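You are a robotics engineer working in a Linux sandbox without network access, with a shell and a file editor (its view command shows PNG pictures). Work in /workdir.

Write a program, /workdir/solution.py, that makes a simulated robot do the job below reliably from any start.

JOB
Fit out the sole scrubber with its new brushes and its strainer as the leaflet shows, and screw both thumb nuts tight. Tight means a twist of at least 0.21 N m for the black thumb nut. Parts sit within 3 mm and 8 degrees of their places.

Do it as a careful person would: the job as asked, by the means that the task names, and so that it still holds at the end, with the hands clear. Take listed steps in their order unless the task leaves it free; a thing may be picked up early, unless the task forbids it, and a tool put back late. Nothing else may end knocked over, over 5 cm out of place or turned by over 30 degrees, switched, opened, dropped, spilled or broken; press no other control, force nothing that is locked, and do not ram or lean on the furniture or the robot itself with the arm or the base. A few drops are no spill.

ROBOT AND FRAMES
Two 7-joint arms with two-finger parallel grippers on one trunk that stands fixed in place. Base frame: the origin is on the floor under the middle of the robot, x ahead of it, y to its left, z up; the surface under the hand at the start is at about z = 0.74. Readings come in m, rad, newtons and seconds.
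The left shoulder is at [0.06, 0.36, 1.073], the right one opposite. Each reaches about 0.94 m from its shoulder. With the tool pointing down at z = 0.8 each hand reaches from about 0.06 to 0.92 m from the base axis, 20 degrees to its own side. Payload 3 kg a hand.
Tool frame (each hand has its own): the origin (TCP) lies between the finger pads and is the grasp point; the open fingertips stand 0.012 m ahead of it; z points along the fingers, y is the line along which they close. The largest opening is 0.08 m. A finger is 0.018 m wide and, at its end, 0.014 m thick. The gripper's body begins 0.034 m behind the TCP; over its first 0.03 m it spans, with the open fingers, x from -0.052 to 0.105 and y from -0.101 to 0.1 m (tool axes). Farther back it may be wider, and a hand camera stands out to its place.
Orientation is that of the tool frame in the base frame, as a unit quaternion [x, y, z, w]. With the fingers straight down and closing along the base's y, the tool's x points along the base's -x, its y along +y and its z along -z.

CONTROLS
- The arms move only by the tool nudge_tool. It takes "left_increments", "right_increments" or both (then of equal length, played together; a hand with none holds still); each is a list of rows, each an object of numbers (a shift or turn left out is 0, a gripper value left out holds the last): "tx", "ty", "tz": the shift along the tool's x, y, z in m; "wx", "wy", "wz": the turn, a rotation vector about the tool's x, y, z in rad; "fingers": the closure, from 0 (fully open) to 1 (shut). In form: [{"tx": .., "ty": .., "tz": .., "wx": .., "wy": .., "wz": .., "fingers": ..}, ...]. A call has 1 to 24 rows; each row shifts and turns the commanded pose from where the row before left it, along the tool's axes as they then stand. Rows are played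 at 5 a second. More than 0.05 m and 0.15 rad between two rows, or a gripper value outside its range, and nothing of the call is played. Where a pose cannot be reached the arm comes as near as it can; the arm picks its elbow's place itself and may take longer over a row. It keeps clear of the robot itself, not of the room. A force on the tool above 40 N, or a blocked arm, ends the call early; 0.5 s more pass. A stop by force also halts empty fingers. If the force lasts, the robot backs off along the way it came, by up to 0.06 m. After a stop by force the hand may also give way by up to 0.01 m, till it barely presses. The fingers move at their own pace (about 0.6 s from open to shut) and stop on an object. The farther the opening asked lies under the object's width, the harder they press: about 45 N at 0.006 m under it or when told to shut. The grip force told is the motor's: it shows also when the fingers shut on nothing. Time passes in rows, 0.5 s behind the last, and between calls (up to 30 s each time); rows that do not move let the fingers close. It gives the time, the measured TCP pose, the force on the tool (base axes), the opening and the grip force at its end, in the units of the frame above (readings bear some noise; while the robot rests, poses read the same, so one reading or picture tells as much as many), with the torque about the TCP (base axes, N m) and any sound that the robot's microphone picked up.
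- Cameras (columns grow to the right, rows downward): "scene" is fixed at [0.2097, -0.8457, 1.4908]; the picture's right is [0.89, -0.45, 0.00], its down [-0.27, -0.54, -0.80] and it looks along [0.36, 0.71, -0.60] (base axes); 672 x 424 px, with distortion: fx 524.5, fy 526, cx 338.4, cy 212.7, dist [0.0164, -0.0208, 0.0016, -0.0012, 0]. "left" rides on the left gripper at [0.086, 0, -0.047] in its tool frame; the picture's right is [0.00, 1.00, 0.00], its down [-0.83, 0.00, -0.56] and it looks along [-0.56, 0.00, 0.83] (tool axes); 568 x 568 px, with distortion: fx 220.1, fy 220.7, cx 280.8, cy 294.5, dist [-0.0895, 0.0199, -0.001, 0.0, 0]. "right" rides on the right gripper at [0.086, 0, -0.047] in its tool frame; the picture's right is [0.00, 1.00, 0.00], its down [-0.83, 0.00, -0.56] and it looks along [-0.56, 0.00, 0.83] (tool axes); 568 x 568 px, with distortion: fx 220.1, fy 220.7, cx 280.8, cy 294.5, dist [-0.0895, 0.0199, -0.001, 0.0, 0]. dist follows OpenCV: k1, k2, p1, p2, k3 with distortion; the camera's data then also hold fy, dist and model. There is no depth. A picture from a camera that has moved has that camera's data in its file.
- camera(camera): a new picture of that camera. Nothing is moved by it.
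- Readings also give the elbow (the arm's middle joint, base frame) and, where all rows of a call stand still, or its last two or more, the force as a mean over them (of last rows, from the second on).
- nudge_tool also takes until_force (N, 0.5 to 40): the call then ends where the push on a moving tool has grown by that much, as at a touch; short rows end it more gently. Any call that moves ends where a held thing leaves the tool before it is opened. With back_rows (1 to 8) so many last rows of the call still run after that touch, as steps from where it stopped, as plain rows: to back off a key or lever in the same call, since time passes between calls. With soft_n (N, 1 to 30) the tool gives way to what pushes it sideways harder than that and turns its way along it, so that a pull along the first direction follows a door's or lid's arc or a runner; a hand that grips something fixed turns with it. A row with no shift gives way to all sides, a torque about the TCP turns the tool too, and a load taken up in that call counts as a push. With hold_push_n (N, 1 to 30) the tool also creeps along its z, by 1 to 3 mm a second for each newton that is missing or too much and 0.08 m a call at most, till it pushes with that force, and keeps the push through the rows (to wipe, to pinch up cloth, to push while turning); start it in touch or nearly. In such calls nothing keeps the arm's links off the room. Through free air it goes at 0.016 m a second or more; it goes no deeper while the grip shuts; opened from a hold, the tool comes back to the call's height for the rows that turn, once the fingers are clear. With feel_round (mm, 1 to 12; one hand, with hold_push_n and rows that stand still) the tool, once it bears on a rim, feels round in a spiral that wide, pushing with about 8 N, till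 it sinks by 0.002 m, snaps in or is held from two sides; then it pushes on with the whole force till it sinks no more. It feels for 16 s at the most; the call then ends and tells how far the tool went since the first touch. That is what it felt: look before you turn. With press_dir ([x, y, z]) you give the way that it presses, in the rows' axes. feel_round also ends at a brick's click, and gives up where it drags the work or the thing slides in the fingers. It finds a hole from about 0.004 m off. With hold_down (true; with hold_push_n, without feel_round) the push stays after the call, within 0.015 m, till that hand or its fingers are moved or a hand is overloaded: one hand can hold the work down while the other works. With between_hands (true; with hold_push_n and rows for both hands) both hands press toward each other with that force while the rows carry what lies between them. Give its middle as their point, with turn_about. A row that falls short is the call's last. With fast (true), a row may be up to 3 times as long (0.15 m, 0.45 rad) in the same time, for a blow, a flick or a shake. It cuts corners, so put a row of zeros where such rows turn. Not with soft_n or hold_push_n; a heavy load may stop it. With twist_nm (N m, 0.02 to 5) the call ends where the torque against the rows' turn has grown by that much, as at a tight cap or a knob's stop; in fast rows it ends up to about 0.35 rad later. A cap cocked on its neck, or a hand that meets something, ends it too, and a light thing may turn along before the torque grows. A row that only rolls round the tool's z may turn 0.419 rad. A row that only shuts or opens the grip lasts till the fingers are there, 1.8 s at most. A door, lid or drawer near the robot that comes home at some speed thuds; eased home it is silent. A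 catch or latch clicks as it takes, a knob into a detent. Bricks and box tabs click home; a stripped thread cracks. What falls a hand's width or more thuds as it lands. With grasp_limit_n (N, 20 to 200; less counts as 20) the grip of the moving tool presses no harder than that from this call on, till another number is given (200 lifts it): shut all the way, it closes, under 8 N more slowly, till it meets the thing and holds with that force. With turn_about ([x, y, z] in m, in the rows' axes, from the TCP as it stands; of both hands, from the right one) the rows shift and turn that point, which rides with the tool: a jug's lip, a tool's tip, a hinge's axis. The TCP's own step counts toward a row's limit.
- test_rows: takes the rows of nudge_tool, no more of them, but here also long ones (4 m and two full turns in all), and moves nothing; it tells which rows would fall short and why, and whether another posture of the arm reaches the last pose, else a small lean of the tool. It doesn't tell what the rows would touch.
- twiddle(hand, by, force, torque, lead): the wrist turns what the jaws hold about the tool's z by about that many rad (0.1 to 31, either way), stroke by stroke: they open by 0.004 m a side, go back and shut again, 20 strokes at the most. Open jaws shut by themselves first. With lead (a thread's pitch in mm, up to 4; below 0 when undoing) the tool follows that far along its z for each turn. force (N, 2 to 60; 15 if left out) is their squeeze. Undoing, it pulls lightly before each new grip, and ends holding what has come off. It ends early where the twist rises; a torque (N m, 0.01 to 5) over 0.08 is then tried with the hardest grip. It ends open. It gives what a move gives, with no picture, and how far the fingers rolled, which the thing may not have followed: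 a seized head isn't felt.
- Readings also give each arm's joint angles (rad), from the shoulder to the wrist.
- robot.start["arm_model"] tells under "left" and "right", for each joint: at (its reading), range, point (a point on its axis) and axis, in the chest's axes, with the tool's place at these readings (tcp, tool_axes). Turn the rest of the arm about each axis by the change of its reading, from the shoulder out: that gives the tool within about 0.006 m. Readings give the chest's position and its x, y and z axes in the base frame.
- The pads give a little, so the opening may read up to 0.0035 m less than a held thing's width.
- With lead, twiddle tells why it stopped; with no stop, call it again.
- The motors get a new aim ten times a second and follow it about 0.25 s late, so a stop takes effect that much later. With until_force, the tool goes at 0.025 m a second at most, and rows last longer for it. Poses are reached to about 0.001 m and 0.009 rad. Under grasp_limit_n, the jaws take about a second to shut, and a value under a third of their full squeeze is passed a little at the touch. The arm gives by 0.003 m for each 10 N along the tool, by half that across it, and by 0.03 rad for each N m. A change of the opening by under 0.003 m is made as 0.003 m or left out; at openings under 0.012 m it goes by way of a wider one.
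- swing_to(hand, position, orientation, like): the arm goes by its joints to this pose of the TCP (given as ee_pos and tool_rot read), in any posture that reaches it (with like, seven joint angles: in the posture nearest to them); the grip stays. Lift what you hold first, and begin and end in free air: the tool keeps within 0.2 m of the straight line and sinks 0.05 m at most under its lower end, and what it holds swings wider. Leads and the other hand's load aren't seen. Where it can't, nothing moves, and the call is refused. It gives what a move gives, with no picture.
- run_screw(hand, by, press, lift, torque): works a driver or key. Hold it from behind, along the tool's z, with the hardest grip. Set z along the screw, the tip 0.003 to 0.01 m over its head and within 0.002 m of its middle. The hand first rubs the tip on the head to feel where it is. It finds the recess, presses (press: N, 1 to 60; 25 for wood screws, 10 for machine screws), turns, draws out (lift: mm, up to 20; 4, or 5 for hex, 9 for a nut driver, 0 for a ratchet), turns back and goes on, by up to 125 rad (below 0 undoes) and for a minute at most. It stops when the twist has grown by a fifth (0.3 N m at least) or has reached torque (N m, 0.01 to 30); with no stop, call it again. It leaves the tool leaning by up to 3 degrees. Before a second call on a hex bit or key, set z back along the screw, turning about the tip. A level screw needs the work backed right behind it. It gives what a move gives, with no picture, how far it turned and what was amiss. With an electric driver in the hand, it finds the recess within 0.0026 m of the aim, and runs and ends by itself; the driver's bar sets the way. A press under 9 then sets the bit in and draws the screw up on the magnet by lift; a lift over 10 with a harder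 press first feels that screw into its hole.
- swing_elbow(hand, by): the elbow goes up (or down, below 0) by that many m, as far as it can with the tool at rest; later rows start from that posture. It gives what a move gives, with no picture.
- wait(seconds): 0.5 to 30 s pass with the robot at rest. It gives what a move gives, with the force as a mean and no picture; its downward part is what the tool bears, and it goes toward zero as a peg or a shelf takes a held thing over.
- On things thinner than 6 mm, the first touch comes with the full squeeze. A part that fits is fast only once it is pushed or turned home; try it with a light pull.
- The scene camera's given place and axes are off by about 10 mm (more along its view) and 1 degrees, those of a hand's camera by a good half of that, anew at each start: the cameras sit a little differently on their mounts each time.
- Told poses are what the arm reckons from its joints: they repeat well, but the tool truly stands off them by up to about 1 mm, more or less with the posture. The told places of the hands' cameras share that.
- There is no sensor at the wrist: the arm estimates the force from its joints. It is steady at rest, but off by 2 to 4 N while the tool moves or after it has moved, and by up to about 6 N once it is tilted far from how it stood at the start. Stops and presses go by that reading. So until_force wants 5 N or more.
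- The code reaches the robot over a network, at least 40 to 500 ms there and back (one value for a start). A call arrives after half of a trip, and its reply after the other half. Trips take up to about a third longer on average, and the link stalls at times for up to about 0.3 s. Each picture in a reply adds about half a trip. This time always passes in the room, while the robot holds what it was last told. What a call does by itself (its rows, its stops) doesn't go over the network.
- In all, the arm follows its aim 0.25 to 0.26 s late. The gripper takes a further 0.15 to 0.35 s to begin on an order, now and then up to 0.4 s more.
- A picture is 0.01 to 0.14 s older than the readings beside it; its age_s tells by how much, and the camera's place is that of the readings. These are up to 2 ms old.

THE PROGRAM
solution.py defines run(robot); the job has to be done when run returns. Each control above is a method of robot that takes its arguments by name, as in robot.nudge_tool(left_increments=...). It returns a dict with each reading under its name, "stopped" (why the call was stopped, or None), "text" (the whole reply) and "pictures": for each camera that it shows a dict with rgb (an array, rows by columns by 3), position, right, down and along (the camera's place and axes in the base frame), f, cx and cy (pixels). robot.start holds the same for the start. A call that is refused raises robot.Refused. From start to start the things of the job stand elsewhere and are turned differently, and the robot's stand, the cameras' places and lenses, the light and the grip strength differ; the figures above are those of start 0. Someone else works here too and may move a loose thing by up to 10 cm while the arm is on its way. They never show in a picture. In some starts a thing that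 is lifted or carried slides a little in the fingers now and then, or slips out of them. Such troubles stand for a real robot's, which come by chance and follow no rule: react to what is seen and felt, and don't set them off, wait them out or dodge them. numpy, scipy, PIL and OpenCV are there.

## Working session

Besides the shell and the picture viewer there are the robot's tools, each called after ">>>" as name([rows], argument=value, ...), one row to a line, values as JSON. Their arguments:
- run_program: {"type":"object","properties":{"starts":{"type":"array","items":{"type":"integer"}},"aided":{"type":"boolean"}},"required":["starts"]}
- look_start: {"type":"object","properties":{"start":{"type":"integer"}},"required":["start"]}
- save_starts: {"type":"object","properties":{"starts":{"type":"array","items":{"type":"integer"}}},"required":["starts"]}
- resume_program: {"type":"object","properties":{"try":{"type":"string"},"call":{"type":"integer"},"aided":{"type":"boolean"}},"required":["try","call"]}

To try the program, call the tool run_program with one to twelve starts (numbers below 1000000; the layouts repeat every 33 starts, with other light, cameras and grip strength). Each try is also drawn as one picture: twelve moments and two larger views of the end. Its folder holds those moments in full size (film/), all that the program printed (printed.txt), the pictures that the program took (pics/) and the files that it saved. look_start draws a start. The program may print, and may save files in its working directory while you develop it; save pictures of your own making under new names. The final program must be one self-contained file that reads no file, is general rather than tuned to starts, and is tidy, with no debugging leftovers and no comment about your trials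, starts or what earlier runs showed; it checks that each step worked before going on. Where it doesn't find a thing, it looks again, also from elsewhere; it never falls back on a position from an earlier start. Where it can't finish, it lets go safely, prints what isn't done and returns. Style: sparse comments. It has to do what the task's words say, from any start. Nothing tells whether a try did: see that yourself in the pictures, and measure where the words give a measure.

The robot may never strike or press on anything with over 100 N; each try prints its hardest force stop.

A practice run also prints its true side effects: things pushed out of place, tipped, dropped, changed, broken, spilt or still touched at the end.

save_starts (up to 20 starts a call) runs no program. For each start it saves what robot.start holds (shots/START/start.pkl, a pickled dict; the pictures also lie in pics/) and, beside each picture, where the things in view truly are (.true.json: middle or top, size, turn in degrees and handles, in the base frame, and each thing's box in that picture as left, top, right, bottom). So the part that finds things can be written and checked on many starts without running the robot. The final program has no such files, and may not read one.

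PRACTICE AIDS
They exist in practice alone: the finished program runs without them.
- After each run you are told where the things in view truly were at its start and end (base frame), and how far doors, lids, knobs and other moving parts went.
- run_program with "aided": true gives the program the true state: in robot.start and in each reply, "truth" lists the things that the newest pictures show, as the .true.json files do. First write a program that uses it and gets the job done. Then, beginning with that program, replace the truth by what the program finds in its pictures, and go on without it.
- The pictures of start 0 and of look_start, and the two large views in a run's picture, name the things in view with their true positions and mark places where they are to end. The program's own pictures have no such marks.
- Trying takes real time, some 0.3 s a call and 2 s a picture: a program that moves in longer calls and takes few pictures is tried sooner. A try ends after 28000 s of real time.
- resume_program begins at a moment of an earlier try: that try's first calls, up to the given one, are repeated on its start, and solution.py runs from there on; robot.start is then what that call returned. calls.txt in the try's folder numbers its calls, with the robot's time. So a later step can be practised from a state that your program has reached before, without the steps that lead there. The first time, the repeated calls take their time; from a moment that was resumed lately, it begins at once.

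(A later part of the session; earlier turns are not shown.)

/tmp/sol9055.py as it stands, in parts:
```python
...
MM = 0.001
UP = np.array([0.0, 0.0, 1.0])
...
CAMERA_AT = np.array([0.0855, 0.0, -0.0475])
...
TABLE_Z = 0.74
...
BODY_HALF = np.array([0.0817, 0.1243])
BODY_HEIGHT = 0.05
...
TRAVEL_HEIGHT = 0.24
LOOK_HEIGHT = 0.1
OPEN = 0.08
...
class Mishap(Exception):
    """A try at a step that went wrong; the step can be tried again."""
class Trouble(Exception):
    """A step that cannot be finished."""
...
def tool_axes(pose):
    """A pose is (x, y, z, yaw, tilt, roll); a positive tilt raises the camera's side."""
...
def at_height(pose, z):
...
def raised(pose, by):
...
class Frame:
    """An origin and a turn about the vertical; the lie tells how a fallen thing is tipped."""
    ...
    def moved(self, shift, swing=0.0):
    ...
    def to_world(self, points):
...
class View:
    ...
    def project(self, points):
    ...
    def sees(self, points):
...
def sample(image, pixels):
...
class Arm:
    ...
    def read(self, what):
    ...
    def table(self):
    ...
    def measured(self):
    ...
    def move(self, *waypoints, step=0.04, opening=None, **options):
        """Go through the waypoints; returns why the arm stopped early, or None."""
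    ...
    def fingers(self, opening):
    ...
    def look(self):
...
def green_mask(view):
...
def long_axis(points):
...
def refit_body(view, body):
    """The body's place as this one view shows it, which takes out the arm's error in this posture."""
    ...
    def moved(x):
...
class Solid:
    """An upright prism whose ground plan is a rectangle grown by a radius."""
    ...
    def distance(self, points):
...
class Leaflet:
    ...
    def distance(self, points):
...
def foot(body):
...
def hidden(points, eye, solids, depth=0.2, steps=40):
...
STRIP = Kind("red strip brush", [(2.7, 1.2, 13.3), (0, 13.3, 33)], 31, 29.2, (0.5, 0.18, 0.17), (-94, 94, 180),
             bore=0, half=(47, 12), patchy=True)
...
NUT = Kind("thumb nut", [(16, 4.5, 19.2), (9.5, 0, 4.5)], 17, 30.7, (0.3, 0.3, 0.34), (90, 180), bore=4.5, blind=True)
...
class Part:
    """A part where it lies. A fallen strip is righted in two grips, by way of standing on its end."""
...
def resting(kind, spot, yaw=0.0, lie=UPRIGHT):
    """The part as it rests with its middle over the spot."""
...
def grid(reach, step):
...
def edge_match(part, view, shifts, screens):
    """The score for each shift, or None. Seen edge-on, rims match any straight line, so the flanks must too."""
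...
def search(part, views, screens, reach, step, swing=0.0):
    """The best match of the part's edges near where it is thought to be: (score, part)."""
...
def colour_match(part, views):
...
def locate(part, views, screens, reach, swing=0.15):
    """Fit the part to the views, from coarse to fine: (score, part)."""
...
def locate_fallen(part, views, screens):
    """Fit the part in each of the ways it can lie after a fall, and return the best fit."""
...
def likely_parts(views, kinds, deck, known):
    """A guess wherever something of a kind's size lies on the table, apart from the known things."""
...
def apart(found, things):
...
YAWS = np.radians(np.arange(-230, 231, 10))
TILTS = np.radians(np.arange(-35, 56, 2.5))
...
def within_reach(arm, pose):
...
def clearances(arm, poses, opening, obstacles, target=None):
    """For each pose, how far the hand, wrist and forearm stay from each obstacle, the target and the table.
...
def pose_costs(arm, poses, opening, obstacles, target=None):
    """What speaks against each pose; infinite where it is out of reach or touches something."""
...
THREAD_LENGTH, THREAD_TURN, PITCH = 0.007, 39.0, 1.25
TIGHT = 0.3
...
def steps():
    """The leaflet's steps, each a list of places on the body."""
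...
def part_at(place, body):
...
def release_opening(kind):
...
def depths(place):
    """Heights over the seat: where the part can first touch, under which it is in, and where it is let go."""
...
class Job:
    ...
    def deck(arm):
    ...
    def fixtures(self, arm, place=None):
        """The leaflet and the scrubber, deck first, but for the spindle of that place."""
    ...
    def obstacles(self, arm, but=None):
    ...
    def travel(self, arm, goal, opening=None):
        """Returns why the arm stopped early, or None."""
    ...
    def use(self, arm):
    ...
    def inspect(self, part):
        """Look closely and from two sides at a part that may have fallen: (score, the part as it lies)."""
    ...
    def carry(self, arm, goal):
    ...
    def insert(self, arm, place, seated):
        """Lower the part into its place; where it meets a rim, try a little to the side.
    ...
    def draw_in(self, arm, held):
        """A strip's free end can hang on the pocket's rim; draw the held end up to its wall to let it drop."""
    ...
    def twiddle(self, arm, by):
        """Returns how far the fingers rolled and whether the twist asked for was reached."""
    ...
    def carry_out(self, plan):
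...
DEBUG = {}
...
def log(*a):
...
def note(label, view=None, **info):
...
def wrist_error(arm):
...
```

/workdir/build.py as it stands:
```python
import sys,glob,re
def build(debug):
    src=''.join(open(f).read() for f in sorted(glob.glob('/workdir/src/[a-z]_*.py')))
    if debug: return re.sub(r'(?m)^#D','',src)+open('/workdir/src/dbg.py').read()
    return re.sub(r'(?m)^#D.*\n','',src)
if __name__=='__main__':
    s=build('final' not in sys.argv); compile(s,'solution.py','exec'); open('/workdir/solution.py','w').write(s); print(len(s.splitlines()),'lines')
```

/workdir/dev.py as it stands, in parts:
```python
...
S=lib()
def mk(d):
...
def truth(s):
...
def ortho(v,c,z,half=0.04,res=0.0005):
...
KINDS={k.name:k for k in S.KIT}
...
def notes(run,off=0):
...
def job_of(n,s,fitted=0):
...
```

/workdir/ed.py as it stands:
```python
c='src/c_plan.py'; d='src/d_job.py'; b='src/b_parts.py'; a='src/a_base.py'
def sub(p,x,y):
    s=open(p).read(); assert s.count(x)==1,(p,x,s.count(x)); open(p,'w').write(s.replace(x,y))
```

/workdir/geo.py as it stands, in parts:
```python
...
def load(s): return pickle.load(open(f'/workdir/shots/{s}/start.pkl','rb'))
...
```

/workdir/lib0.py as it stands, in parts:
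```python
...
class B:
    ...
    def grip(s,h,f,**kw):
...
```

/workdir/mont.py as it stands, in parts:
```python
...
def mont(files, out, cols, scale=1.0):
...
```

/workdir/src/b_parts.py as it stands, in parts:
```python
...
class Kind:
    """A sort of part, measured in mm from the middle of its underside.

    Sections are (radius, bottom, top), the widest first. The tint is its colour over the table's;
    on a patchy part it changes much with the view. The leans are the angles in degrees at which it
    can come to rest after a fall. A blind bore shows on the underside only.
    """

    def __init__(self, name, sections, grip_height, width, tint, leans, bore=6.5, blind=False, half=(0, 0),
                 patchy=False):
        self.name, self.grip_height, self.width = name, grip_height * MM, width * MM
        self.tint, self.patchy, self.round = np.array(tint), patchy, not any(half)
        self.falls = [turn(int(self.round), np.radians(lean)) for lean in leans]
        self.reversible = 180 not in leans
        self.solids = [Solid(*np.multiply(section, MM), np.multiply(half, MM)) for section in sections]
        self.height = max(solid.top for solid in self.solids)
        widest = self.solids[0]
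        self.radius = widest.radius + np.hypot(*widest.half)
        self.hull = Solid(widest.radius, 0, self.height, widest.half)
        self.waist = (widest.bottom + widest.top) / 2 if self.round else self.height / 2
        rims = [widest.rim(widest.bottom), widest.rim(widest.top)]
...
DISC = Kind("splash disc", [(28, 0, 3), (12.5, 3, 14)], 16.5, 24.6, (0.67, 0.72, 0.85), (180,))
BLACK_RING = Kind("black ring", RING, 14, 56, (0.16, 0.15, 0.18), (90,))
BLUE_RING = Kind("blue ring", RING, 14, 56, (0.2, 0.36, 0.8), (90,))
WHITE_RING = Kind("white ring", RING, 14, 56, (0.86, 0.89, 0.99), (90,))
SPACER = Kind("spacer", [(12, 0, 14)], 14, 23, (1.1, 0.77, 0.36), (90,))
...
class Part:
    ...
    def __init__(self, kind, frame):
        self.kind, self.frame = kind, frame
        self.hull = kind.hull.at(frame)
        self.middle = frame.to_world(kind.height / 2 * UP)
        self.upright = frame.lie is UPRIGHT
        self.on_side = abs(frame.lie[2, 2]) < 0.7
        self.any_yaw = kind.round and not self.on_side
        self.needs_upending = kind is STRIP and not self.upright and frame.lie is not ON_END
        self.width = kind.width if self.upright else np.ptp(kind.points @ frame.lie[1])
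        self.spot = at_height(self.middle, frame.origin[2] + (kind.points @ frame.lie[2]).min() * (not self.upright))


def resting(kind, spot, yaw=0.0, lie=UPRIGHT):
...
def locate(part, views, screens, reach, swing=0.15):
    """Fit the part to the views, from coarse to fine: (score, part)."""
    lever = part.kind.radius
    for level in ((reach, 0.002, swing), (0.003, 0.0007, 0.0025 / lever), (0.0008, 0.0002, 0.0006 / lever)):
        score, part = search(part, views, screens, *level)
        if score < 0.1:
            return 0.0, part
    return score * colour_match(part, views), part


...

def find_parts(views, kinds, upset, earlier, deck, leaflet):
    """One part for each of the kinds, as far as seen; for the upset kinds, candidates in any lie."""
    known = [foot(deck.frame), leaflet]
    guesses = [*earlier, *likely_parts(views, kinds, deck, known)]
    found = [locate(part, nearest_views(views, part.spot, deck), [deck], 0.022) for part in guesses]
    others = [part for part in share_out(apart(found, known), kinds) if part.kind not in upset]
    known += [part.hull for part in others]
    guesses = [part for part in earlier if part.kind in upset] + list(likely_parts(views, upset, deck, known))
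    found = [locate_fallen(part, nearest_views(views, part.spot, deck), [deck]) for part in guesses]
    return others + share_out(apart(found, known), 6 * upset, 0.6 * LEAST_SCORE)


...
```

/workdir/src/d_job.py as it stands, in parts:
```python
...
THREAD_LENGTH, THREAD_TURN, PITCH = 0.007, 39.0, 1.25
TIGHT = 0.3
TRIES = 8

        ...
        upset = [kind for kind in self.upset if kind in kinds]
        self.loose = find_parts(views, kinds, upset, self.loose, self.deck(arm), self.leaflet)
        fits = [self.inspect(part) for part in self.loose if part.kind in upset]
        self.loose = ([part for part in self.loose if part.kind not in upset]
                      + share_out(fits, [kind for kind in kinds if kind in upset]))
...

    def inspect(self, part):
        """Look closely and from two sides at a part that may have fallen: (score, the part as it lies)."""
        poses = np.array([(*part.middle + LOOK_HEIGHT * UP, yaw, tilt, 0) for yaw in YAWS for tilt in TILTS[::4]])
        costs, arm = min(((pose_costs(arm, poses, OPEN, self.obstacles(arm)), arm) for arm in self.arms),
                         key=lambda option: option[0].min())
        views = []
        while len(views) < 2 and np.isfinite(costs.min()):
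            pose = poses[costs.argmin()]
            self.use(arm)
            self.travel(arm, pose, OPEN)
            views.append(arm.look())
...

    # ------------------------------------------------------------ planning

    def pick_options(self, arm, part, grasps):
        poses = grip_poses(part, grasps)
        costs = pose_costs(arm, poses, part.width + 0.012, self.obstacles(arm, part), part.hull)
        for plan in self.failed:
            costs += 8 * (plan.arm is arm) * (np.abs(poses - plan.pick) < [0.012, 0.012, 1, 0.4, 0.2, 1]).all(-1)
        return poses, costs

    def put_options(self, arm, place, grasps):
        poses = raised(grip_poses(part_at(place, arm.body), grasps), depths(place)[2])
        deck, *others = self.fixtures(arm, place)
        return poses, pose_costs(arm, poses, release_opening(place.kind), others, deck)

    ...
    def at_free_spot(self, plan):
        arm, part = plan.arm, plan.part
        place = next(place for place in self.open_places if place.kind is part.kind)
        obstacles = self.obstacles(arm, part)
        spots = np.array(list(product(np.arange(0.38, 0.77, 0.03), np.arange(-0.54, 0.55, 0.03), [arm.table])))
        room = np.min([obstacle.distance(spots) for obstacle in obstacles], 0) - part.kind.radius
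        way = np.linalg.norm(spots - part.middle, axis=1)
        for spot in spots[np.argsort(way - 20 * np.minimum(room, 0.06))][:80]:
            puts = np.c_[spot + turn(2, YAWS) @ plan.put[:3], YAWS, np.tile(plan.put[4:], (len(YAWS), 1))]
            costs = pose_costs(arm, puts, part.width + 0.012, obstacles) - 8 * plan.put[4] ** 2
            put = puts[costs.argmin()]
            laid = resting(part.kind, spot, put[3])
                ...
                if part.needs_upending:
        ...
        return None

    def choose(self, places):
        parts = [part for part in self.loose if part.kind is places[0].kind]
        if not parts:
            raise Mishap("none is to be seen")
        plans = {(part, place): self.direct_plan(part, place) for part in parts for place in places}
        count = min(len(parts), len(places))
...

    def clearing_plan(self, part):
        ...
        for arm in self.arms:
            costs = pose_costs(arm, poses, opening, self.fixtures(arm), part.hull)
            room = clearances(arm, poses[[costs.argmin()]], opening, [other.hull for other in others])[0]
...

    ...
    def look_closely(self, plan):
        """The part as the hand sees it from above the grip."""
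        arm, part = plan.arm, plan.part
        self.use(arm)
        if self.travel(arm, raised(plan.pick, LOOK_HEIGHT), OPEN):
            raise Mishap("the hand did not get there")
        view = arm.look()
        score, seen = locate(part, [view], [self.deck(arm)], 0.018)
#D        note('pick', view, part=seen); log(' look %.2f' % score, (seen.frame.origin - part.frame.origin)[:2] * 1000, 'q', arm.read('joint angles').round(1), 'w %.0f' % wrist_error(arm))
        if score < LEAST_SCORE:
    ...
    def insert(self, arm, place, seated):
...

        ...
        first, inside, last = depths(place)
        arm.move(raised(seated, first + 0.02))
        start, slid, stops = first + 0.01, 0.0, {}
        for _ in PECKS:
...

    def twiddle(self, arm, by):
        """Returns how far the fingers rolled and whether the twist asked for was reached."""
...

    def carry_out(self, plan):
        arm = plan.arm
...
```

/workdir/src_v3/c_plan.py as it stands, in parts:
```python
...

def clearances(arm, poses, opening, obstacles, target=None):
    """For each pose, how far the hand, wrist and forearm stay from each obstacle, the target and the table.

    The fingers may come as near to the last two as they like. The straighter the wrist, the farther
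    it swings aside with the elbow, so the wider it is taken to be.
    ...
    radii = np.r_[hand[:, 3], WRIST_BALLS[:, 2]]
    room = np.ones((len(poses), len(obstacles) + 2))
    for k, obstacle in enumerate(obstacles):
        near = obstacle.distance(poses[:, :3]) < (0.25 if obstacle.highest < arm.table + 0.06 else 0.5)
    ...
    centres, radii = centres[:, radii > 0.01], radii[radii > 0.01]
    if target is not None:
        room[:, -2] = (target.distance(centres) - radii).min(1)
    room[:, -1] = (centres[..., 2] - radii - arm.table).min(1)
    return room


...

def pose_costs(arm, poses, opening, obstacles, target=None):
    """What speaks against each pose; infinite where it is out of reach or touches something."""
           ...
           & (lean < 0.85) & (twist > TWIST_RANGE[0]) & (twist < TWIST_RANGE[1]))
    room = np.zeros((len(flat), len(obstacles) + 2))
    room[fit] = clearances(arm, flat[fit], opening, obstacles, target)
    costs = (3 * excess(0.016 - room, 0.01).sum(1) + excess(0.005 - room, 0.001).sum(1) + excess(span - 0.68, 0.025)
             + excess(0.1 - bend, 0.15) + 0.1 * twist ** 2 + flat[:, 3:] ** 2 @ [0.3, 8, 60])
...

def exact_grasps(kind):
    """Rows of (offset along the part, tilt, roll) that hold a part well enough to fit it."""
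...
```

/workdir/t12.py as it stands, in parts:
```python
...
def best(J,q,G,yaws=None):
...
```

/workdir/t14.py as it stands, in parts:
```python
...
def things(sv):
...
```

View /workdir/v/a.png

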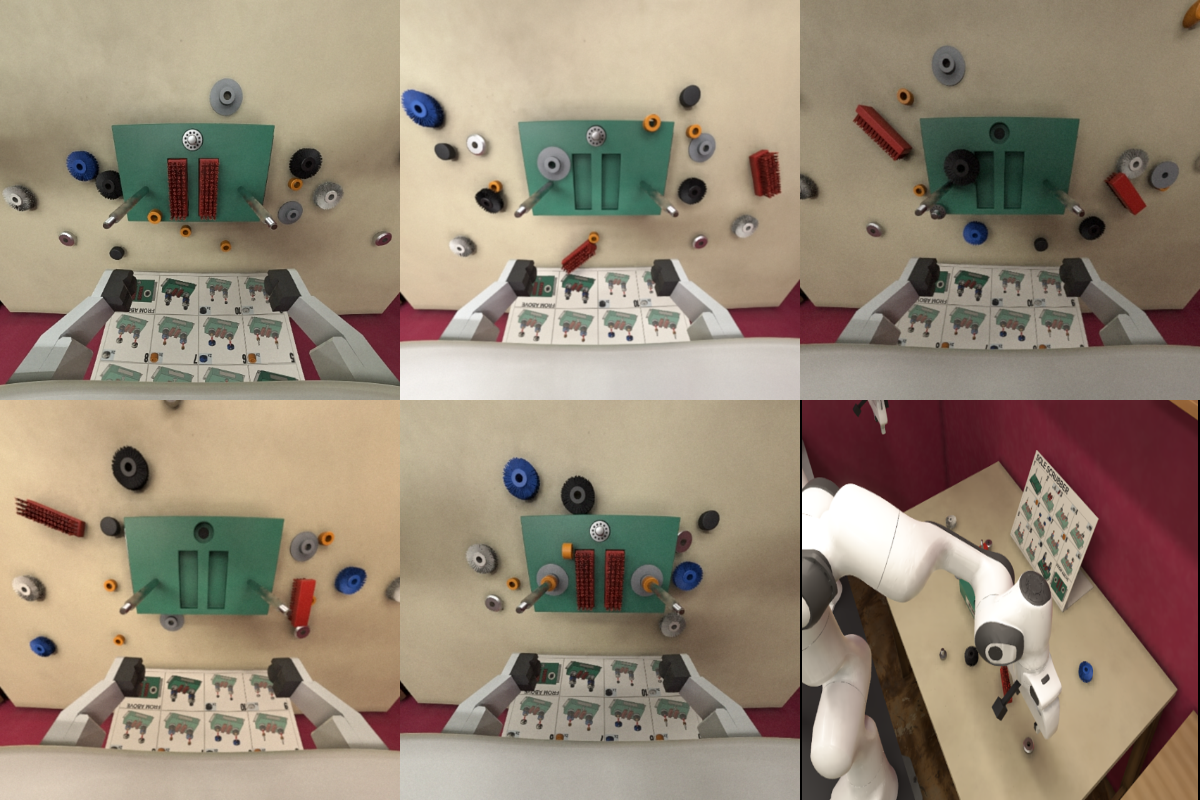

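```bash
cd /workdir && cat > t35.py <<'EOF'
from dev import *
from collections import defaultdict
from multiprocessing import Pool
def work(r):
    s=int(r.split('start')[1]); T=truth(s); out=[]; fp=[]
    N_=notes(r); J=job_of([n for n in N_ if n['label']=='survey'][0],s); first=list(J.loose)
    P=[p for ps in S.steps() for p in ps]
    for n in N_:
        if n['label']=='pick':
            p=n.part; q=min(first,key=lambda q:np.linalg.norm(q.spot-p.spot))
            t=min(T,key=lambda t:np.linalg.norm(np.array(t['centre'][:2])-p.spot[:2]))
            e=(p.spot[:2]-t['centre'][:2])*1000; e0=(q.spot[:2]-t['centre'][:2])*1000
            if np.linalg.norm(q.spot-p.spot)<0.01 and q.kind is p.kind: out.append((p.kind.name,s,np.linalg.norm(q.spot-p.spot)*1000,np.linalg.norm(e),np.linalg.norm(e0)))
        if n['label']=='done':
            pl=n.place; body=S.refit_body(n.v,n.body); deck=S.Solid(0,-S.BODY_HEIGHT,0,S.BODY_HALF,n.body)
            nxt=[q for q in P if q[1:3]==pl[1:3] and q.z>pl.z+0.001][:1] or ([q for q in P[1:5]] if pl.kind is S.STRAINER else [])
            for q,real in [(pl,1)]+[(q,0) for q in nxt]:
                seat=S.part_at(q,body); screens=[deck] if q.z<0 else []
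                above=[] if q.z<0 else np.arange(0.009,S.depths(q)[0]+0.003,0.004)
                sc,*o=(S.search(S.Part(seat.kind,seat.frame.moved(z*S.UP)),[n.v],screens,0.002,0.0007)[0] for z in (0,*above))
                fp.append((q.kind.name,real,sc,max([0,*o])))
    return out,fp
if __name__=='__main__':
    R=sorted(glob.glob('runs/029_*')+glob.glob('runs/03[01]_*'))
    res=Pool(6).map(work,R); pickle.dump(res,open('/tmp/t35.pkl','wb'))
    A=[x for r in res for x in r[0]]; F=[x for r in res for x in r[1]]
    for k in KINDS:
        v=np.array([x[2:] for x in A if x[0]==k]); w=v[v[:,1]<10]
        print(k,len(v),'look-survey',np.percentile(v[:,0],[50,90,100]).round(1),'look-true',np.percentile(w[:,1],[50,90,100]).round(1),'survey-true',np.percentile(w[:,2],[50,90,100]).round(1))
    for k in KINDS:
        t=np.array([x[2:] for x in F if x[0]==k and x[1]]); f=np.array([x[2:] for x in F if x[0]==k and not x[1]]).reshape(-1,2)
        print(k,'true',np.percentile(t[:,0],[0,5,50]).round(2),'empty',len(f),np.percentile(f[:,0],[50,95,100]).round(2) if len(f) else '', 'pass',((f[:,0]>0.18)&(f[:,0]>f[:,1])).sum())
EOF
nproc; time python t35.py
```

```text
2Traceback (most recent call last):
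  File "/workdir/t35.py", line 29, in <module>
    print(k,len(v),'look-survey',np.percentile(v[:,0],[50,90,100]).round(1),'look-true',np.percentile(w[:,1],[50,90,100]).round(1),'survey-true',np.percentile(w[:,2],[50,90,100]).round(1))
                                                                                        ~~~~~~~~~~~~~^^^^^^^^^^^^^^^^^^^^
    return _quantile_unchecked(
        a, q, axis, out, overwrite_input, method, keepdims, weights)
    return _ureduce(a,
                    func=_quantile_ureduce_func,
    ...<5 lines>...
                    overwrite_input=overwrite_input,
                    method=method)
    r = func(a, **kwargs)
    result = _quantile(arr,
                       quantiles=q,
    ...<2 lines>...
                       out=out,
                       weights=wgt)
    slices_having_nans = np.isnan(arr[-1, ...])
                                  ~~~^^^^^^^^^
IndexError: index -1 is out of bounds for axis 0 with size 0

real	0m23.696s
user	0m43.432s
sys	0m3.150s
```

```bash
cd /workdir && cat > t36.py <<'EOF'
from dev import *
res=pickle.load(open('/tmp/t35.pkl','rb'))
A=[x for r in res for x in r[0]]; F=[x for r in res for x in r[1]]
for k in KINDS:
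    v=np.array([x[2:] for x in A if x[0]==k]); w=v[v[:,1]<10]
    print(k,len(v),'look-survey',np.percentile(v[:,0],[50,90,97,100]).round(1),*(('look-true',np.percentile(w[:,1],[50,90,100]).round(1),'survey-true',np.percentile(w[:,2],[50,90,100]).round(1)) if len(w) else ()))
print([(x[1],round(x[2],1)) for x in A if x[0]=='strainer' and x[2]>1.5])
for k in KINDS:
    t=np.array([x[2:] for x in F if x[0]==k and x[1]]); f=np.array([x[2:] for x in F if x[0]==k and not x[1]]).reshape(-1,2)
    print(k,'true',np.percentile(t[:,0],[0,5,50]).round(2),'empty',len(f),np.percentile(f[:,0],[50,95,100]).round(2) if len(f) else '', 'pass',((f[:,0]>0.18)&(f[:,0]>f[:,1])).sum())
EOF
python t36.py
```

```text
strainer 43 look-survey [0.8 1.7 4.3 6.1]
red strip brush 65 look-survey [0.6 1.4 1.8 7.6] look-true [0.9 1.9 7.9] survey-true [1.  1.8 2.4]
splash disc 64 look-survey [0.5 1.2 2.4 2.5] look-true [1.  1.9 3.9] survey-true [1.  1.8 2.4]
black ring 64 look-survey [0.5 1.4 2.3 4.7] look-true [1.1 1.8 3. ] survey-true [1.1 1.8 4.5]
spacer 130 look-survey [0.6 1.3 1.7 2.3] look-true [1.1 2.  4.3] survey-true [1.1 1.9 2.8]
blue ring 64 look-survey [0.6 1.3 2.2 2.6] look-true [0.9 2.  3.9] survey-true [0.9 1.8 3.9]
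white ring 65 look-survey [0.7 1.5 3.1 3.5] look-true [0.9 1.8 3.4] survey-true [1.  1.8 3.4]
clamp flange 62 look-survey [0.5 1.3 1.7 2.3] look-true [1.1 2.1 2.6] survey-true [1.2 1.9 2.6]
thumb nut 63 look-survey [0.8 1.3 2.6 3.2]
[(110, np.float64(2.7)), (114, np.float64(1.7)), (103, np.float64(2.0)), (135, np.float64(1.6)), (136, np.float64(4.9)), (136, np.float64(6.1)), (141, np.float64(1.7))]
strainer true [0.39 0.39 0.45] empty 0  pass 0
red strip brush true [0.41 0.44 0.6 ] empty 64 [0.03 0.18 0.2 ] pass 4
splash disc true [0.42 0.46 0.5 ] empty 64 [0.03 0.1  0.11] pass 0
black ring true [0.23 0.27 0.32] empty 64 [0.14 0.17 0.17] pass 0
spacer true [0.42 0.45 0.5 ] empty 128 [0.17 0.21 0.24] pass 47
blue ring true [0.24 0.27 0.32] empty 64 [0.07 0.11 0.13] pass 0
white ring true [0.19 0.23 0.28] empty 63 [0.03 0.09 0.11] pass 0
clamp flange true [0.42 0.43 0.47] empty 62 [0.07 0.12 0.13] pass 0
thumb nut true [0.4  0.44 0.48] empty 62 [0.16 0.21 0.22] pass 20
```

```bash
cd /workdir && cat > t37.py <<'EOF'
from dev import *
import copy
C=[]
for r in sorted(glob.glob('runs/02[89]_*')+glob.glob('runs/03[01]_*')):
    s=int(r.split('start')[1]); N_=notes(r); J=job_of([n for n in N_ if n['label']=='survey'][0],s)
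    n=[n for n in N_ if n['label']=='pick'][0]; q=[p for p in J.loose if p.kind is S.STRAINER][0]
    if np.linalg.norm(n.part.spot-q.spot)<0.012: C.append((s,n.v,q,n.part))
pickle.dump([(s,{k:x for k,x in v.__dict__.items()},q.frame.origin,p.frame.origin) for s,v,q,p in C],open('/tmp/str.pkl','wb'))
ims=[cv2.resize(ortho(v,p.spot,0.75,0.02,0.0002)[:,:,::-1].astype(np.uint8),(160,160)) for s,v,q,p in C]
for (s,*_),im in zip(C,ims): cv2.putText(im,str(s),(2,12),0,0.4,(0,255,255),1); cv2.circle(im,(80,80),60,(0,255,0),1)
mont(ims,'v/a.png',9)
EOF
python t37.py
```

```text
(no output)
```

View /workdir/v/a.png

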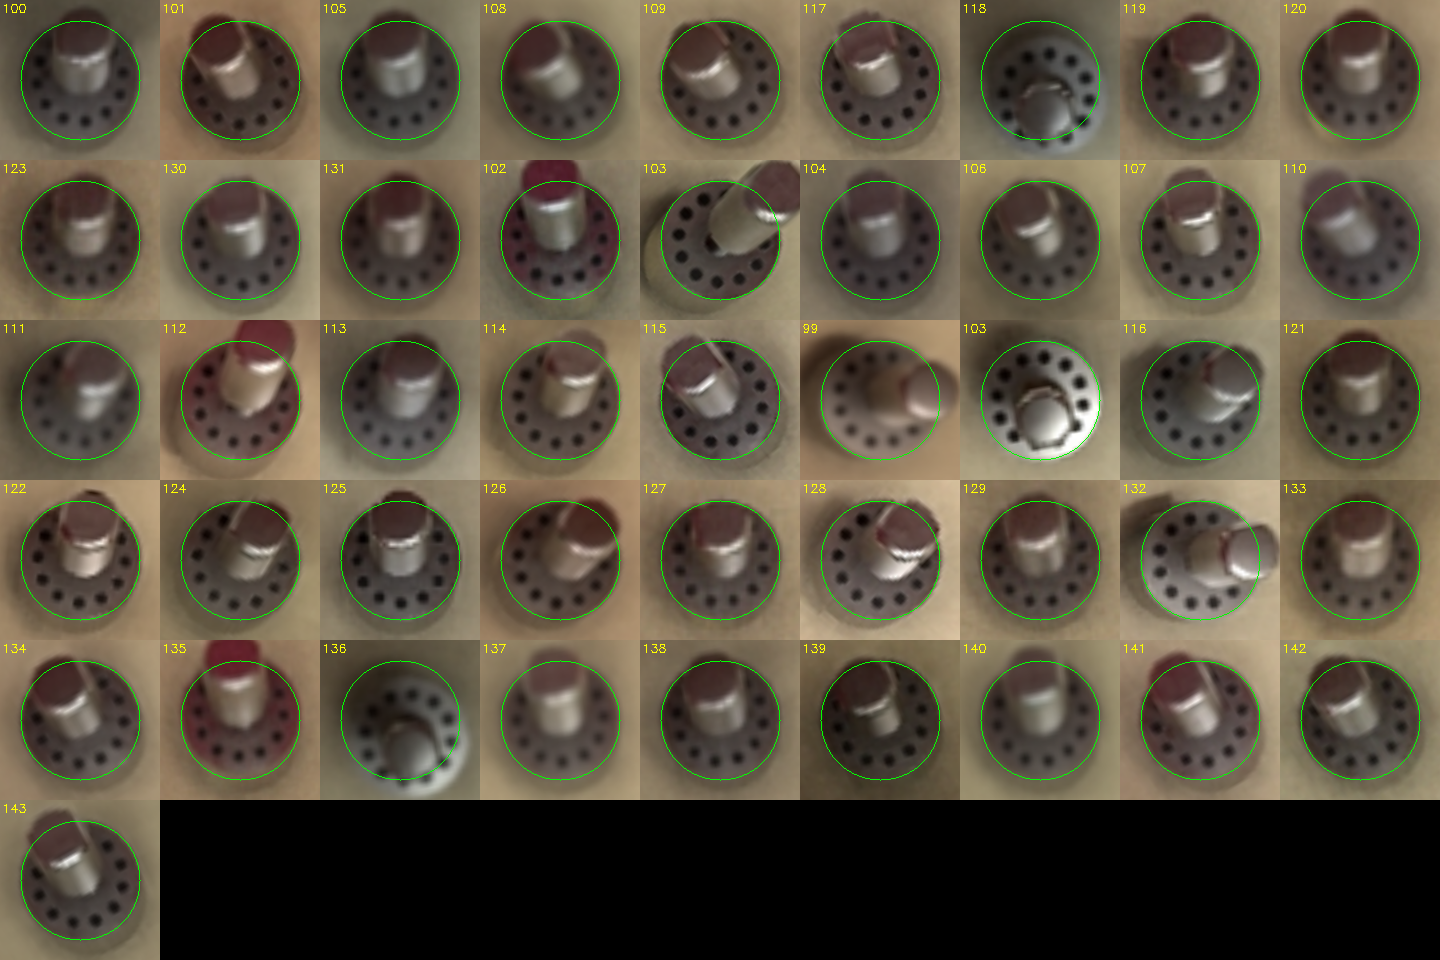

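```bash
cd /workdir && cat > t38.py <<'EOF'
from dev import *
import copy
C=[(s,mk(d),q,p) for s,d,q,p in pickle.load(open('/tmp/str.pkl','rb'))]
def variant(radii,n=32):
    k=copy.copy(S.STRAINER); a=np.linspace(0,2*np.pi,n,endpoint=False); nr=np.c_[np.cos(a),np.sin(a),0*a]
    k.points=np.concatenate([k.points]+[nr*r/1000+[0,0,0.01] for r in radii]); k.tangents=np.concatenate([k.tangents]+[np.cross(S.UP,nr) for r in radii]); return k
for radii in ((),(9.2,12.2),(9,12.5),(9.4,12),(12.2,)):
    k=variant(radii); out=[]; sc=[]
    for s,v,q,p in C:
        score,part=S.locate(S.Part(k,S.Frame(*q,0)),[v],[],0.018)
        # rival: best match at least 3.5 mm away
        sh=S.grid(0.01,0.0007); m=S.edge_match(part,v,sh,[]); riv=m[np.linalg.norm(sh,axis=1)>0.003].max()/m.max()
        out.append((s,np.linalg.norm(part.frame.origin-q)*1000,np.linalg.norm(part.frame.origin-p)*1000,score,riv))
    o=np.array(out); print(radii,'vs survey',np.percentile(o[:,1],[50,90,100]).round(1),'score',np.percentile(o[:,3],[0,10,50]).round(2),'rival',np.percentile(o[:,4],[50,90,100]).round(2),[(int(x[0]),*x[1:].round(2).tolist()) for x in o if x[0] in(118,136)])
EOF
python t38.py
```

```text
() vs survey [0.8 1.7 4.9] score [0.29 0.4  0.45] rival [0.62 0.75 1.  ] [(118, 3.67, 0.0, 0.32, 0.94), (136, 4.9, 0.0, 0.29, 0.9)]
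(9.2, 12.2) vs survey [ 0.9  7.9 11.7] score [0.22 0.24 0.28] rival [0.76 0.96 1.  ] [(118, 5.05, 2.18, 0.28, 0.89), (136, 10.84, 6.88, 0.23, 0.91)]
(9, 12.5) vs survey [ 0.9  6.8 11.4] score [0.21 0.24 0.28] rival [0.77 1.   1.  ] [(118, 5.13, 2.21, 0.28, 0.86), (136, 9.23, 4.95, 0.23, 0.97)]
(9.4, 12) vs survey [ 0.9  8.4 11.7] score [0.2  0.24 0.27] rival [0.79 1.   1.  ] [(118, 9.6, 6.58, 0.24, 1.0), (136, 9.93, 5.88, 0.25, 0.82)]
(12.2,) vs survey [0.8 5.6 9.7] score [0.25 0.29 0.34] rival [0.73 0.96 1.  ] [(118, 5.08, 2.12, 0.31, 0.87), (136, 8.83, 4.4, 0.25, 0.93)]
```

```bash
cd /workdir && cat > solution.py <<'EOF'
import numpy as np
def show(tag, r):
    print(tag, (r['stopped'] or '-')[:14], r.get('fingers rolled'), r.get('strokes'), np.round(r['left_ee_pos'],4), 'Tz', r['left_wrist_torque'][2], 'q7', r['left_joint angles'][6])
def run(robot):
    for k in range(4):
        r = robot.twiddle(hand='left', by=20, force=30, torque=0.15, lead=1.25); show('tw', r)
        if r['stopped']: break
    for t in (0.3,)*6+(0.25,)*5:
        r = robot.twiddle(hand='left', by=0.5, force=30, torque=t, lead=1.25); show('small %.2f' % t, r)
    r = robot.nudge_tool(left_increments=[{'fingers': 1}])
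    r = robot.wait(seconds=0.5); show('shut', r); T = []
    for k in range(24):
        r = robot.nudge_tool(left_increments=[{'wz': -0.015}, {}]); T.append(r['left_wrist_torque'][2])
    print(T)
    r = robot.nudge_tool(left_increments=[{'fingers': 0.4}]); show('open', r)
EOF
```

```text
(no output)
```

>>> resume_program(try="031_start143", call=604)

```text
start 143: the program ran to its end; ended at 1386 s after 41 calls; force stops 0; side effects: none; picture: runs/034_start143/film.png
truly, at the start (base frame, m): splash disc middle [0.565, 0.183, 0.747], turned -176.0 degrees; black brush ring middle [0.56, 0.289, 0.75], turned -148.0 degrees; orange spacer middle [0.804, 0.238, 0.747], turned -63.0 degrees; blue brush ring middle [0.48, 0.126, 0.75], turned -172.0 degrees; orange spacer middle [0.795, 0.181, 0.747], turned -179.0 degrees; white brush ring middle [0.373, 0.245, 0.75], turned 77.0 degrees; clamp flange middle [0.4, 0.114, 0.746], turned 2.0 degrees; red strip brush middle [0.683, 0.23, 0.757], turned 172.0 degrees; splash disc middle [0.428, -0.065, 0.747], turned -42.0 degrees; black brush ring middle [0.788, -0.197, 0.75], turned -62.0 degrees; orange spacer middle [0.689, -0.229, 0.747], turned -80.0 degrees; blue brush ring middle [0.596, -0.44, 0.75], turned -163.0 degrees; orange spacer middle [0.403, -0.428, 0.747], turned -113.0 degrees; white brush ring middle [0.713, -0.317, 0.75], turned 156.0 degrees; clamp flange middle [0.483, -0.237, 0.746], turned -72.0 degrees; red strip brush middle [0.836, -0.311, 0.757], turned -27.0 degrees
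truly, at the end (base frame, m): splash disc middle [0.635, -0.132, 0.797], turned 164.0 degrees; black brush ring middle [0.635, 0.033, 0.814], turned -158.0 degrees; blue brush ring middle [0.635, 0.033, 0.848], turned -172.0 degrees; orange spacer middle [0.635, -0.132, 0.831], turned 172.0 degrees; white brush ring middle [0.636, -0.132, 0.881], turned 67.0 degrees; clamp flange middle [0.635, 0.033, 0.898], turned 2.0 degrees; red strip brush middle [0.635, -0.024, 0.796], turned 90.0 degrees; splash disc middle [0.635, 0.032, 0.797], turned -42.0 degrees; black brush ring middle [0.635, -0.132, 0.814], turned -52.0 degrees; orange spacer middle [0.635, -0.132, 0.864], turned -150.0 degrees; blue brush ring middle [0.635, -0.132, 0.848], turned -154.0 degrees; white brush ring middle [0.635, 0.032, 0.882], turned 166.0 degrees; clamp flange middle [0.635, -0.132, 0.897], turned -62.0 degrees; red strip brush middle [0.634, -0.074, 0.796], turned -90.0 degrees; drain strainer middle [0.556, -0.05, 0.794], turned -30.0 degrees; black thumb nut middle [0.635, 0.032, 0.914], turned -101.0 degrees
tw - 19.897 7 [0.635  0.0329 0.9238] Tz -0.22 q7 -3.473
tw - 15.708 6 [0.635  0.0329 0.92  ] Tz -0.18 q7 -3.513
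tw the twist at t 4.625 4 [0.6354 0.0333 0.9202] Tz -0.13 q7 -1.145
small 0.30 the twist at t 0.0 2 [0.6352 0.0329 0.9201] Tz -0.24 q7 -1.136
small 0.30 the twist at t 0.0 2 [0.6353 0.0331 0.92  ] Tz -0.08 q7 -1.147
small 0.30 the twist at t 0.017 2 [0.6354 0.0334 0.9199] Tz -0.22 q7 -1.197
small 0.30 - 0.506 1 [0.6354 0.0338 0.9199] Tz -0.1 q7 -1.656
small 0.30 the twist at t 0.035 2 [0.6361 0.0331 0.9201] Tz -0.21 q7 -1.738
small 0.30 the twist at t 0.0 2 [0.6364 0.0334 0.9201] Tz -0.16 q7 -1.728
small 0.25 the twist at t 0.017 2 [0.6364 0.0333 0.9202] Tz -0.04 q7 -1.733
small 0.25 the twist at t 0.017 2 [0.6362 0.0331 0.9203] Tz 0.02 q7 -1.78
small 0.25 the twist at t 0.017 2 [0.6363 0.0332 0.9203] Tz -0.18 q7 -1.773
small 0.25 - 0.506 1 [0.6364 0.033  0.9203] Tz -0.23 q7 -2.229
small 0.25 the twist at t 0.017 2 [0.6363 0.0325 0.9204] Tz -0.16 q7 -2.302
shut - None None [0.6363 0.0325 0.9205] Tz 0.08 q7 -2.299
[-0.35, -0.47, -0.55, -0.46, -0.51, -0.56, -0.63, -0.69, -0.52, -0.55, -0.43, -0.47, -0.37, -0.52, -0.53, -0.52, -0.4, -0.62, -0.47, -0.42, -0.43, -0.1, -0.38, -0.31]
open - None None [0.636  0.0329 0.9206] Tz -0.18 q7 -1.976
```

```bash
cd /workdir && cat > p5.py <<'EOF'
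from ed import *
# ---- parts
sub(b,'''    can come to rest after a fall. A blind bore shows on the underside only.
    """

    def __init__(self, name, sections, grip_height, width, tint, leans, bore=6.5, blind=False, half=(0, 0),
                 patchy=False):
        self.name, self.grip_height, self.width = name, grip_height * MM, width * MM
        self.tint, self.patchy, self.round = np.array(tint), patchy, not any(half)
''','''    can come to rest after a fall. A blind bore shows on the underside only; a fuzzy outline is faint.
    """

    def __init__(self, name, sections, grip_height, width, tint, leans, bore=6.5, blind=False, half=(0, 0),
                 patchy=False, fuzzy=False):
        self.name, self.grip_height, self.width = name, grip_height * MM, width * MM
        self.tint, self.patchy, self.fuzzy, self.round = np.array(tint), patchy, fuzzy, not any(half)
''')
s=open(b).read()
for t in ("(0.16, 0.15, 0.18)","(0.2, 0.36, 0.8)","(0.86, 0.89, 0.99)"):
    assert t+", (90,))" in s; s=s.replace(t+", (90,))",t+", (90,), fuzzy=True)")
open(b,'w').write(s)
sub(b,'''        self.spot = at_height(self.middle, frame.origin[2] + (kind.points @ frame.lie[2]).min() * (not self.upright))
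''','''        self.spot = at_height(self.middle, frame.origin[2] + (kind.points @ frame.lie[2]).min() * (not self.upright))
        self.on_deck = self.spot[2] > TABLE_Z + BODY_HEIGHT / 2
''')
sub(b,"    return score * colour_match(part, views), part\n","    return score * (1 if part.on_deck else colour_match(part, views)), part\n")
sub(b,'''def find_parts(views, kinds, upset, earlier, deck, leaflet):
    """One part for each of the kinds, as far as seen; for the upset kinds, candidates in any lie."""
    known = [foot(deck.frame), leaflet]
    guesses''','''def parts_on_deck(views, kinds, deck, known):
    """A guess wherever no view shows the deck's green, apart from the known things."""
    x, y = np.meshgrid(*(np.arange(0.003 - half, half - 0.002, 0.003) for half in BODY_HALF))
    points = deck.frame.to_world(np.stack([x, y, 0 * x], -1))
    covered = np.min([thing.distance(points) for thing in known], 0) > 0.003
    for view in views:
        covered &= ~view.sees(points) | (sample(green_mask(view).astype(np.float32), view.project(points)) < 0.5)
    count, labels = cv2.connectedComponents(cv2.morphologyEx(covered.astype(np.uint8), cv2.MORPH_OPEN, np.ones((2, 2))))
    blobs = [points[labels == label] for label in range(1, count)]
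#D    DEBUG['covered'] = covered
    return [resting(kind, blob.mean(0), long_axis(blob[:, :2])) for blob in blobs if len(blob) > 12 for kind in kinds]


def find_parts(views, kinds, upset, earlier, fixtures):
    """One part for each of the kinds, as far as seen; for the upset kinds, candidates in any lie."""
    deck, *known = fixtures
    guesses''')
sub(b,'''    guesses = [part for part in earlier if part.kind in upset] + list(likely_parts(views, upset, deck, known))
''','''    guesses = [*(part for part in earlier if part.kind in upset), *likely_parts(views, upset, deck, known),
               *parts_on_deck(views, upset, deck, known)]
''')
sub(d,"self.loose = find_parts(views, kinds, upset, self.loose, self.deck(arm), self.leaflet)","self.loose = find_parts(views, kinds, upset, self.loose, self.fixtures(arm))")
# ---- planning
sub(c,'''def clearances(arm, poses, opening, obstacles, target=None):
    """For each pose, how far the hand, wrist and forearm stay from each obstacle, the target and the table.

    The fingers may come as near to the last two as they like.''','''def clearances(arm, poses, opening, obstacles, targets=()):
    """For each pose, how far the hand, wrist and forearm stay from each obstacle, each target and the table.

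    The fingers may come as near to the last two as they like.''')
sub(c,"    room = np.ones((len(poses), len(obstacles) + 2))\n","    room = np.ones((len(poses), len(obstacles) + len(targets) + 1))\n")
sub(c,'''    if target is not None:
        room[:, -2] = (target.distance(centres) - radii).min(1)
''','''    for k, target in enumerate(targets, len(obstacles)):
        room[:, k] = (target.distance(centres) - radii).min(1)
''')
sub(c,"def pose_costs(arm, poses, opening, obstacles, target=None):","def pose_costs(arm, poses, opening, obstacles, targets=()):")
sub(c,'''    room = np.zeros((len(flat), len(obstacles) + 2))
    room[fit] = clearances(arm, flat[fit], opening, obstacles, target)
''','''    room = np.zeros((len(flat), len(obstacles) + len(targets) + 1))
    room[fit] = clearances(arm, flat[fit], opening, obstacles, targets)
''')
sub(c,'''def exact_grasps(kind):''','''def view_blocked(poses, part, things):
    near = [thing for thing in things if thing.distance(part.middle) < 0.1]
    return hidden(part.middle, poses[..., :3] + tool_axes(poses) @ CAMERA_AT, near, 0.15, 25)


def exact_grasps(kind):''')
sub(d,'''        costs = pose_costs(arm, poses, part.width + 0.012, self.obstacles(arm, part), part.hull)
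''','''        obstacles = self.obstacles(arm, part)
        targets = [part.hull, obstacles.pop(0)] if part.on_deck else [part.hull]
        costs = pose_costs(arm, poses, part.width + 0.012, obstacles, targets)
        costs += 6 * view_blocked(raised(poses, LOOK_HEIGHT), part, self.fixtures(arm))
''')
sub(d,"release_opening(place.kind), others, deck)","release_opening(place.kind), others, [deck])")
sub(d,"costs = pose_costs(arm, poses, opening, self.fixtures(arm), part.hull)","costs = pose_costs(arm, poses, opening, self.fixtures(arm), [part.hull])")
sub(d,'''        if not parts:
            raise Mishap("none is to be seen")
''','''        parts = [part for part in parts if part.on_deck] or parts
        if not parts:
            raise Mishap("none is to be seen")
''')
# ---- looking
s=open(d).read(); i=s.index("    def inspect(self, part):"); j=s.index("    # ------------------------------------------------------------ planning")
s=s[:i]+'''    def look_round(self, part, arms):
        """Close views of a part from two sides, by the arm that gets there best."""
        def rating(arm):
            return (pose_costs(arm, poses, OPEN, self.obstacles(arm)) + 50 * (poses[:, 2] - part.middle[2])
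                    + 30 * view_blocked(poses, part, self.fixtures(arm)))

        poses = np.array([(*part.middle + height * UP, yaw, tilt, 0)
                          for height, yaw, tilt in product((LOOK_HEIGHT, LOOK_HEIGHT + 0.045), YAWS, TILTS[::4])])
        costs, arm = min(((rating(arm), arm) for arm in arms), key=lambda option: option[0].min())
        views = []
        while len(views) < 2 and np.isfinite(costs.min()):
            pose = poses[costs.argmin()]
            self.use(arm)
            self.travel(arm, pose, OPEN)
            views.append(arm.look())
#D            note('insp', views[-1], part=part, body=arm.body)
            costs[np.cos(poses[:, 3] - pose[3]) > 0.3] = np.inf
        return views

'''+s[j:]
open(d,'w').write(s)
sub(d,'''        fits = [self.inspect(part) for part in self.loose if part.kind in upset]
''','''        fits = [locate_fallen(part, self.look_round(part, self.arms), [self.deck(arm)])
                for part in self.loose if part.kind in upset]
#D        for r in fits: log(' inspect', r[1].kind.name, r[1].spot * 1000, '%d:%.2f' % (np.degrees(np.arccos(r[1].frame.lie[2, 2])), r[0]), 'true []')
        fits = apart(fits, self.fixtures(arm)[1:])
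''')
sub(d,'''        """The part as the hand sees it from above the grip."""
        arm, part = plan.arm, plan.part
        self.use(arm)
        if self.travel(arm, raised(plan.pick, LOOK_HEIGHT), OPEN):
            raise Mishap("the hand did not get there")
        view = arm.look()
        score, seen = locate(part, [view], [self.deck(arm)], 0.018)
''','''        """The part as the hand sees it from above the grip, and from two more sides if that is a surprise."""
        arm, part, above = plan.arm, plan.part, raised(plan.pick, LOOK_HEIGHT)
        self.use(arm)
        if self.travel(arm, above, OPEN):
            raise Mishap("the hand did not get there")
        view = arm.look()
        score, seen = locate(part, [view], [self.deck(arm)], 0.018)
        if np.linalg.norm(seen.spot - part.spot) > 0.0025:
#D            log(' SURPRISE %.2f' % score, (seen.frame.origin - part.frame.origin)[:2] * 1000)
            score, seen = locate(part, [view, *self.look_round(part, [arm])], [self.deck(arm)], 0.018)
            if self.travel(arm, above, OPEN):
                raise Mishap("the hand did not get there")
''')
# ---- screwing
sub(d,"TIGHT = 0.3\n","SNUG, TIGHT, LOOSENING = 0.15, 0.3, 0.9\n")
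s=open(d).read(); i=s.index("    def twiddle(self, arm, by):"); j=s.index("    def carry_out(self, plan):")
s=s[:i]+'''    def twiddle(self, arm, by, torque):
        """Returns how far the fingers rolled and whether the twist reached that torque."""
        arm.reply = self.robot.twiddle(hand=arm.name, by=by, force=30, torque=torque, lead=np.sign(by) * PITCH)
        arm.pose = arm.measured()
#D        log(' twiddle', torque, arm.reply['stopped'], arm.reply['fingers rolled'], arm.pose[:3], arm.gap)
        return arm.reply["fingers rolled"], "torque" in (arm.reply["stopped"] or "")

    def screw(self, arm):
        """Run the nut down; one that binds early or never is taken off again."""
        rolled = 0.0
        for _ in range(8):
            more, snug = self.twiddle(arm, float(np.clip(THREAD_TURN + 3 - rolled, 4, 20)), SNUG)
            rolled += more
            if snug and self.tighten(arm):
                if rolled > 0.8 * THREAD_TURN:
                    return
                break
        for _ in range(4):
            if not arm.holding:
                self.twiddle(arm, -20, LOOSENING)
        if arm.move(raised(arm.pose, 0.02), step=0.002, until_force=10):
            arm.fingers(release_opening(NUT))
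            raise Trouble("a thumb nut is neither tight nor off its spindle")
        raise Mishap("it does not run down its thread")

    def tighten(self, arm):
        """Whether the nut stands the full twist twice. The strokes are short, as a weak grip can slip round."""
        stood = 0
        for _ in range(6):
            stood += self.twiddle(arm, 0.5, TIGHT)[1]
            if stood == 2:
                return True
        return False

    def shows_seated(self, arm, place, view):
        """Whether the part shows at its seat, and better there than anywhere above it."""
        seat = part_at(place, refit_body(view, arm.body))
        screens = [self.deck(arm)] if place.z < 0 else []
        above = [] if place.z < 0 else np.arange(0.009, depths(place)[0] + 0.003, 0.004)
        score, *others = (search(Part(seat.kind, seat.frame.moved(z * UP)), [view], screens, 0.002, 0.0007)[0]
                          for z in (0, *above))
#D        note('done', view, place=place, body=arm.body); log(' seated %.2f %.2f' % (score, max([0, *others])))
        return score > max([0.18 if place.kind.fuzzy else 0.3, *others])

    def is_seated(self, arm, place, over):
        for yaw in (over[3], 0.0, -1.2 * arm.side):
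            self.travel(arm, within_reach(arm, np.r_[over[:3], yaw, over[4:] * (yaw == over[3])]), OPEN)
            if self.shows_seated(arm, place, arm.look()):
                return True
        return False

    def seated_pose(self, plan, held):
        """The tool's pose with the part in its place, by a fresh look at the body."""
        arm = plan.arm
        view = arm.look()
        body = refit_body(view, arm.body)
#D        note('over', view, gap=arm.gap, body=body); log(' body', (body.origin - arm.body.origin)[:2] * 1000, round(body.yaw - arm.body.yaw, 4), 'q', arm.read('joint angles').round(1), 'w %.0f' % wrist_error(arm))
        pose = plan.put + [0, 0, 0, body.yaw - arm.body.yaw, 0, 0]
        pose[:3] = body.to_world(plan.place[1:]) - tool_axes(pose) @ held
        return pose

    def put(self, plan, held):
        arm, place = plan.arm, plan.place
        over = within_reach(arm, at_height(plan.put, arm.table + TRAVEL_HEIGHT))
        try:
            self.carry(arm, over)
            self.insert(arm, place, self.seated_pose(plan, held))
        except Mishap:
            lost_over_place = not arm.holding and np.linalg.norm((arm.pose - over)[:2]) < 0.02
            if lost_over_place and place.kind is not NUT and self.is_seated(arm, place, over):
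#D                log(' FELL IN')
                return
            raise
        if place.kind is STRIP:
            self.draw_in(arm, held)
        elif place.kind is NUT:
            self.screw(arm)
        arm.fingers(release_opening(place.kind))
        arm.move(at_height(arm.pose, over[2] - 0.03))
        if not self.is_seated(arm, place, over):
#D            log(' NOT SEATED'); return
            raise Trouble(f"a {place.kind.name} is not down in its place")

'''+s[j:]
open(d,'w').write(s)
sub(d,'''        arm.move(raised(seated, first + 0.02))
        start,''','''        arm.move(raised(seated, first + 0.02))
        start,''')
EOF
python p5.py && python build.py && awk 'length>120 && !/^#D/{print FILENAME": "FNR": "length}' src/[a-d]_*.py; cat t13.py; cat t4.py | head -30
```

```text
1439 lines
# dry run of the whole plan on all true layouts
from t11 import *
from sim import dry
for s in (map(int,sys.argv[1:]) if sys.argv[1:] else range(33)):
    J=job(s); have=[p.kind for p in J.loose]
    for k in set(S.KIT):
        for i in range(S.KIT.count(k)-have.count(k)):
            J.loose.append(S.resting(k,np.array([0.42+0.08*i,0.6 if k is S.NUT else -0.62,0.74])))
    dry(J,s)
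from dev import *
import time
for s in map(int,sys.argv[1:]):
    D=data(f'runs/008_start{s}'); t0=time.time()
    V=[v for n in('left','right') for v in D[n]['survey']]
    body=S.Frame(*D['right']['body']); deck=S.Solid(0,-0.05,0,S.BODY_HALF,body)
    L=S.find_leaflet(V,body); t1=time.time()
    P=S.find_parts(V,S.KIT,[],[],deck,L)
    print(s,'leaf',L.frame.origin-body.origin,round(L.frame.yaw,3),'n',len(P),'t %.1f %.1f'%(t1-t0,time.time()-t1),end=' ')
    worst=0;wy=0
    for t in truth(s):
        d,p=min(((np.linalg.norm(p.frame.origin[:2]-t['centre'][:2]),p) for p in P if p.kind is NM[t['name']]),key=lambda x:x[0])
        worst=max(worst,d)
        if p.kind is S.STRIP: wy=max(wy,abs(S.wrap(p.frame.yaw-np.radians(t['yaw']-90),np.pi)))
        if d>0.004: print('BAD',t['name'],t['centre'],d)
    print('strips',[np.round(min((p.frame.to_local(t['centre']) for p in P if p.kind is S.STRIP),key=np.linalg.norm)[:2]*1000,1) for t in truth(s) if 'strip' in t['name']],end=' ')
    print('worst %.1f mm %.3f'%(worst*1000,wy))
    used=[];rest=[];marg=[]
    for sp in S.DEBUG['spots']:
        u=[(sc,p) for sc,p in sp.values() if p in P]
        if u:
            used.append((round(u[0][0],2),u[0][1].kind.name)); o=max([(sc,p.kind.name) for sc,p in sp.values() if p not in P]+[(0,'')]); marg.append((round(u[0][0]-o[0],2),u[0][1].kind.name,o[1]))
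        else: sc,p=next(iter(sp.values())); rest.append((round(sc,2),p.kind.name,*np.round(p.frame.origin[:2],2)))
    f=lambda l:'; '.join(' '.join(map(str,x)) for x in l)
    print('   low',f(sorted(used)[:3]),'| margin',f(sorted(marg)[:2]),'| false',f(sorted(rest)[::-1][:2]))
```

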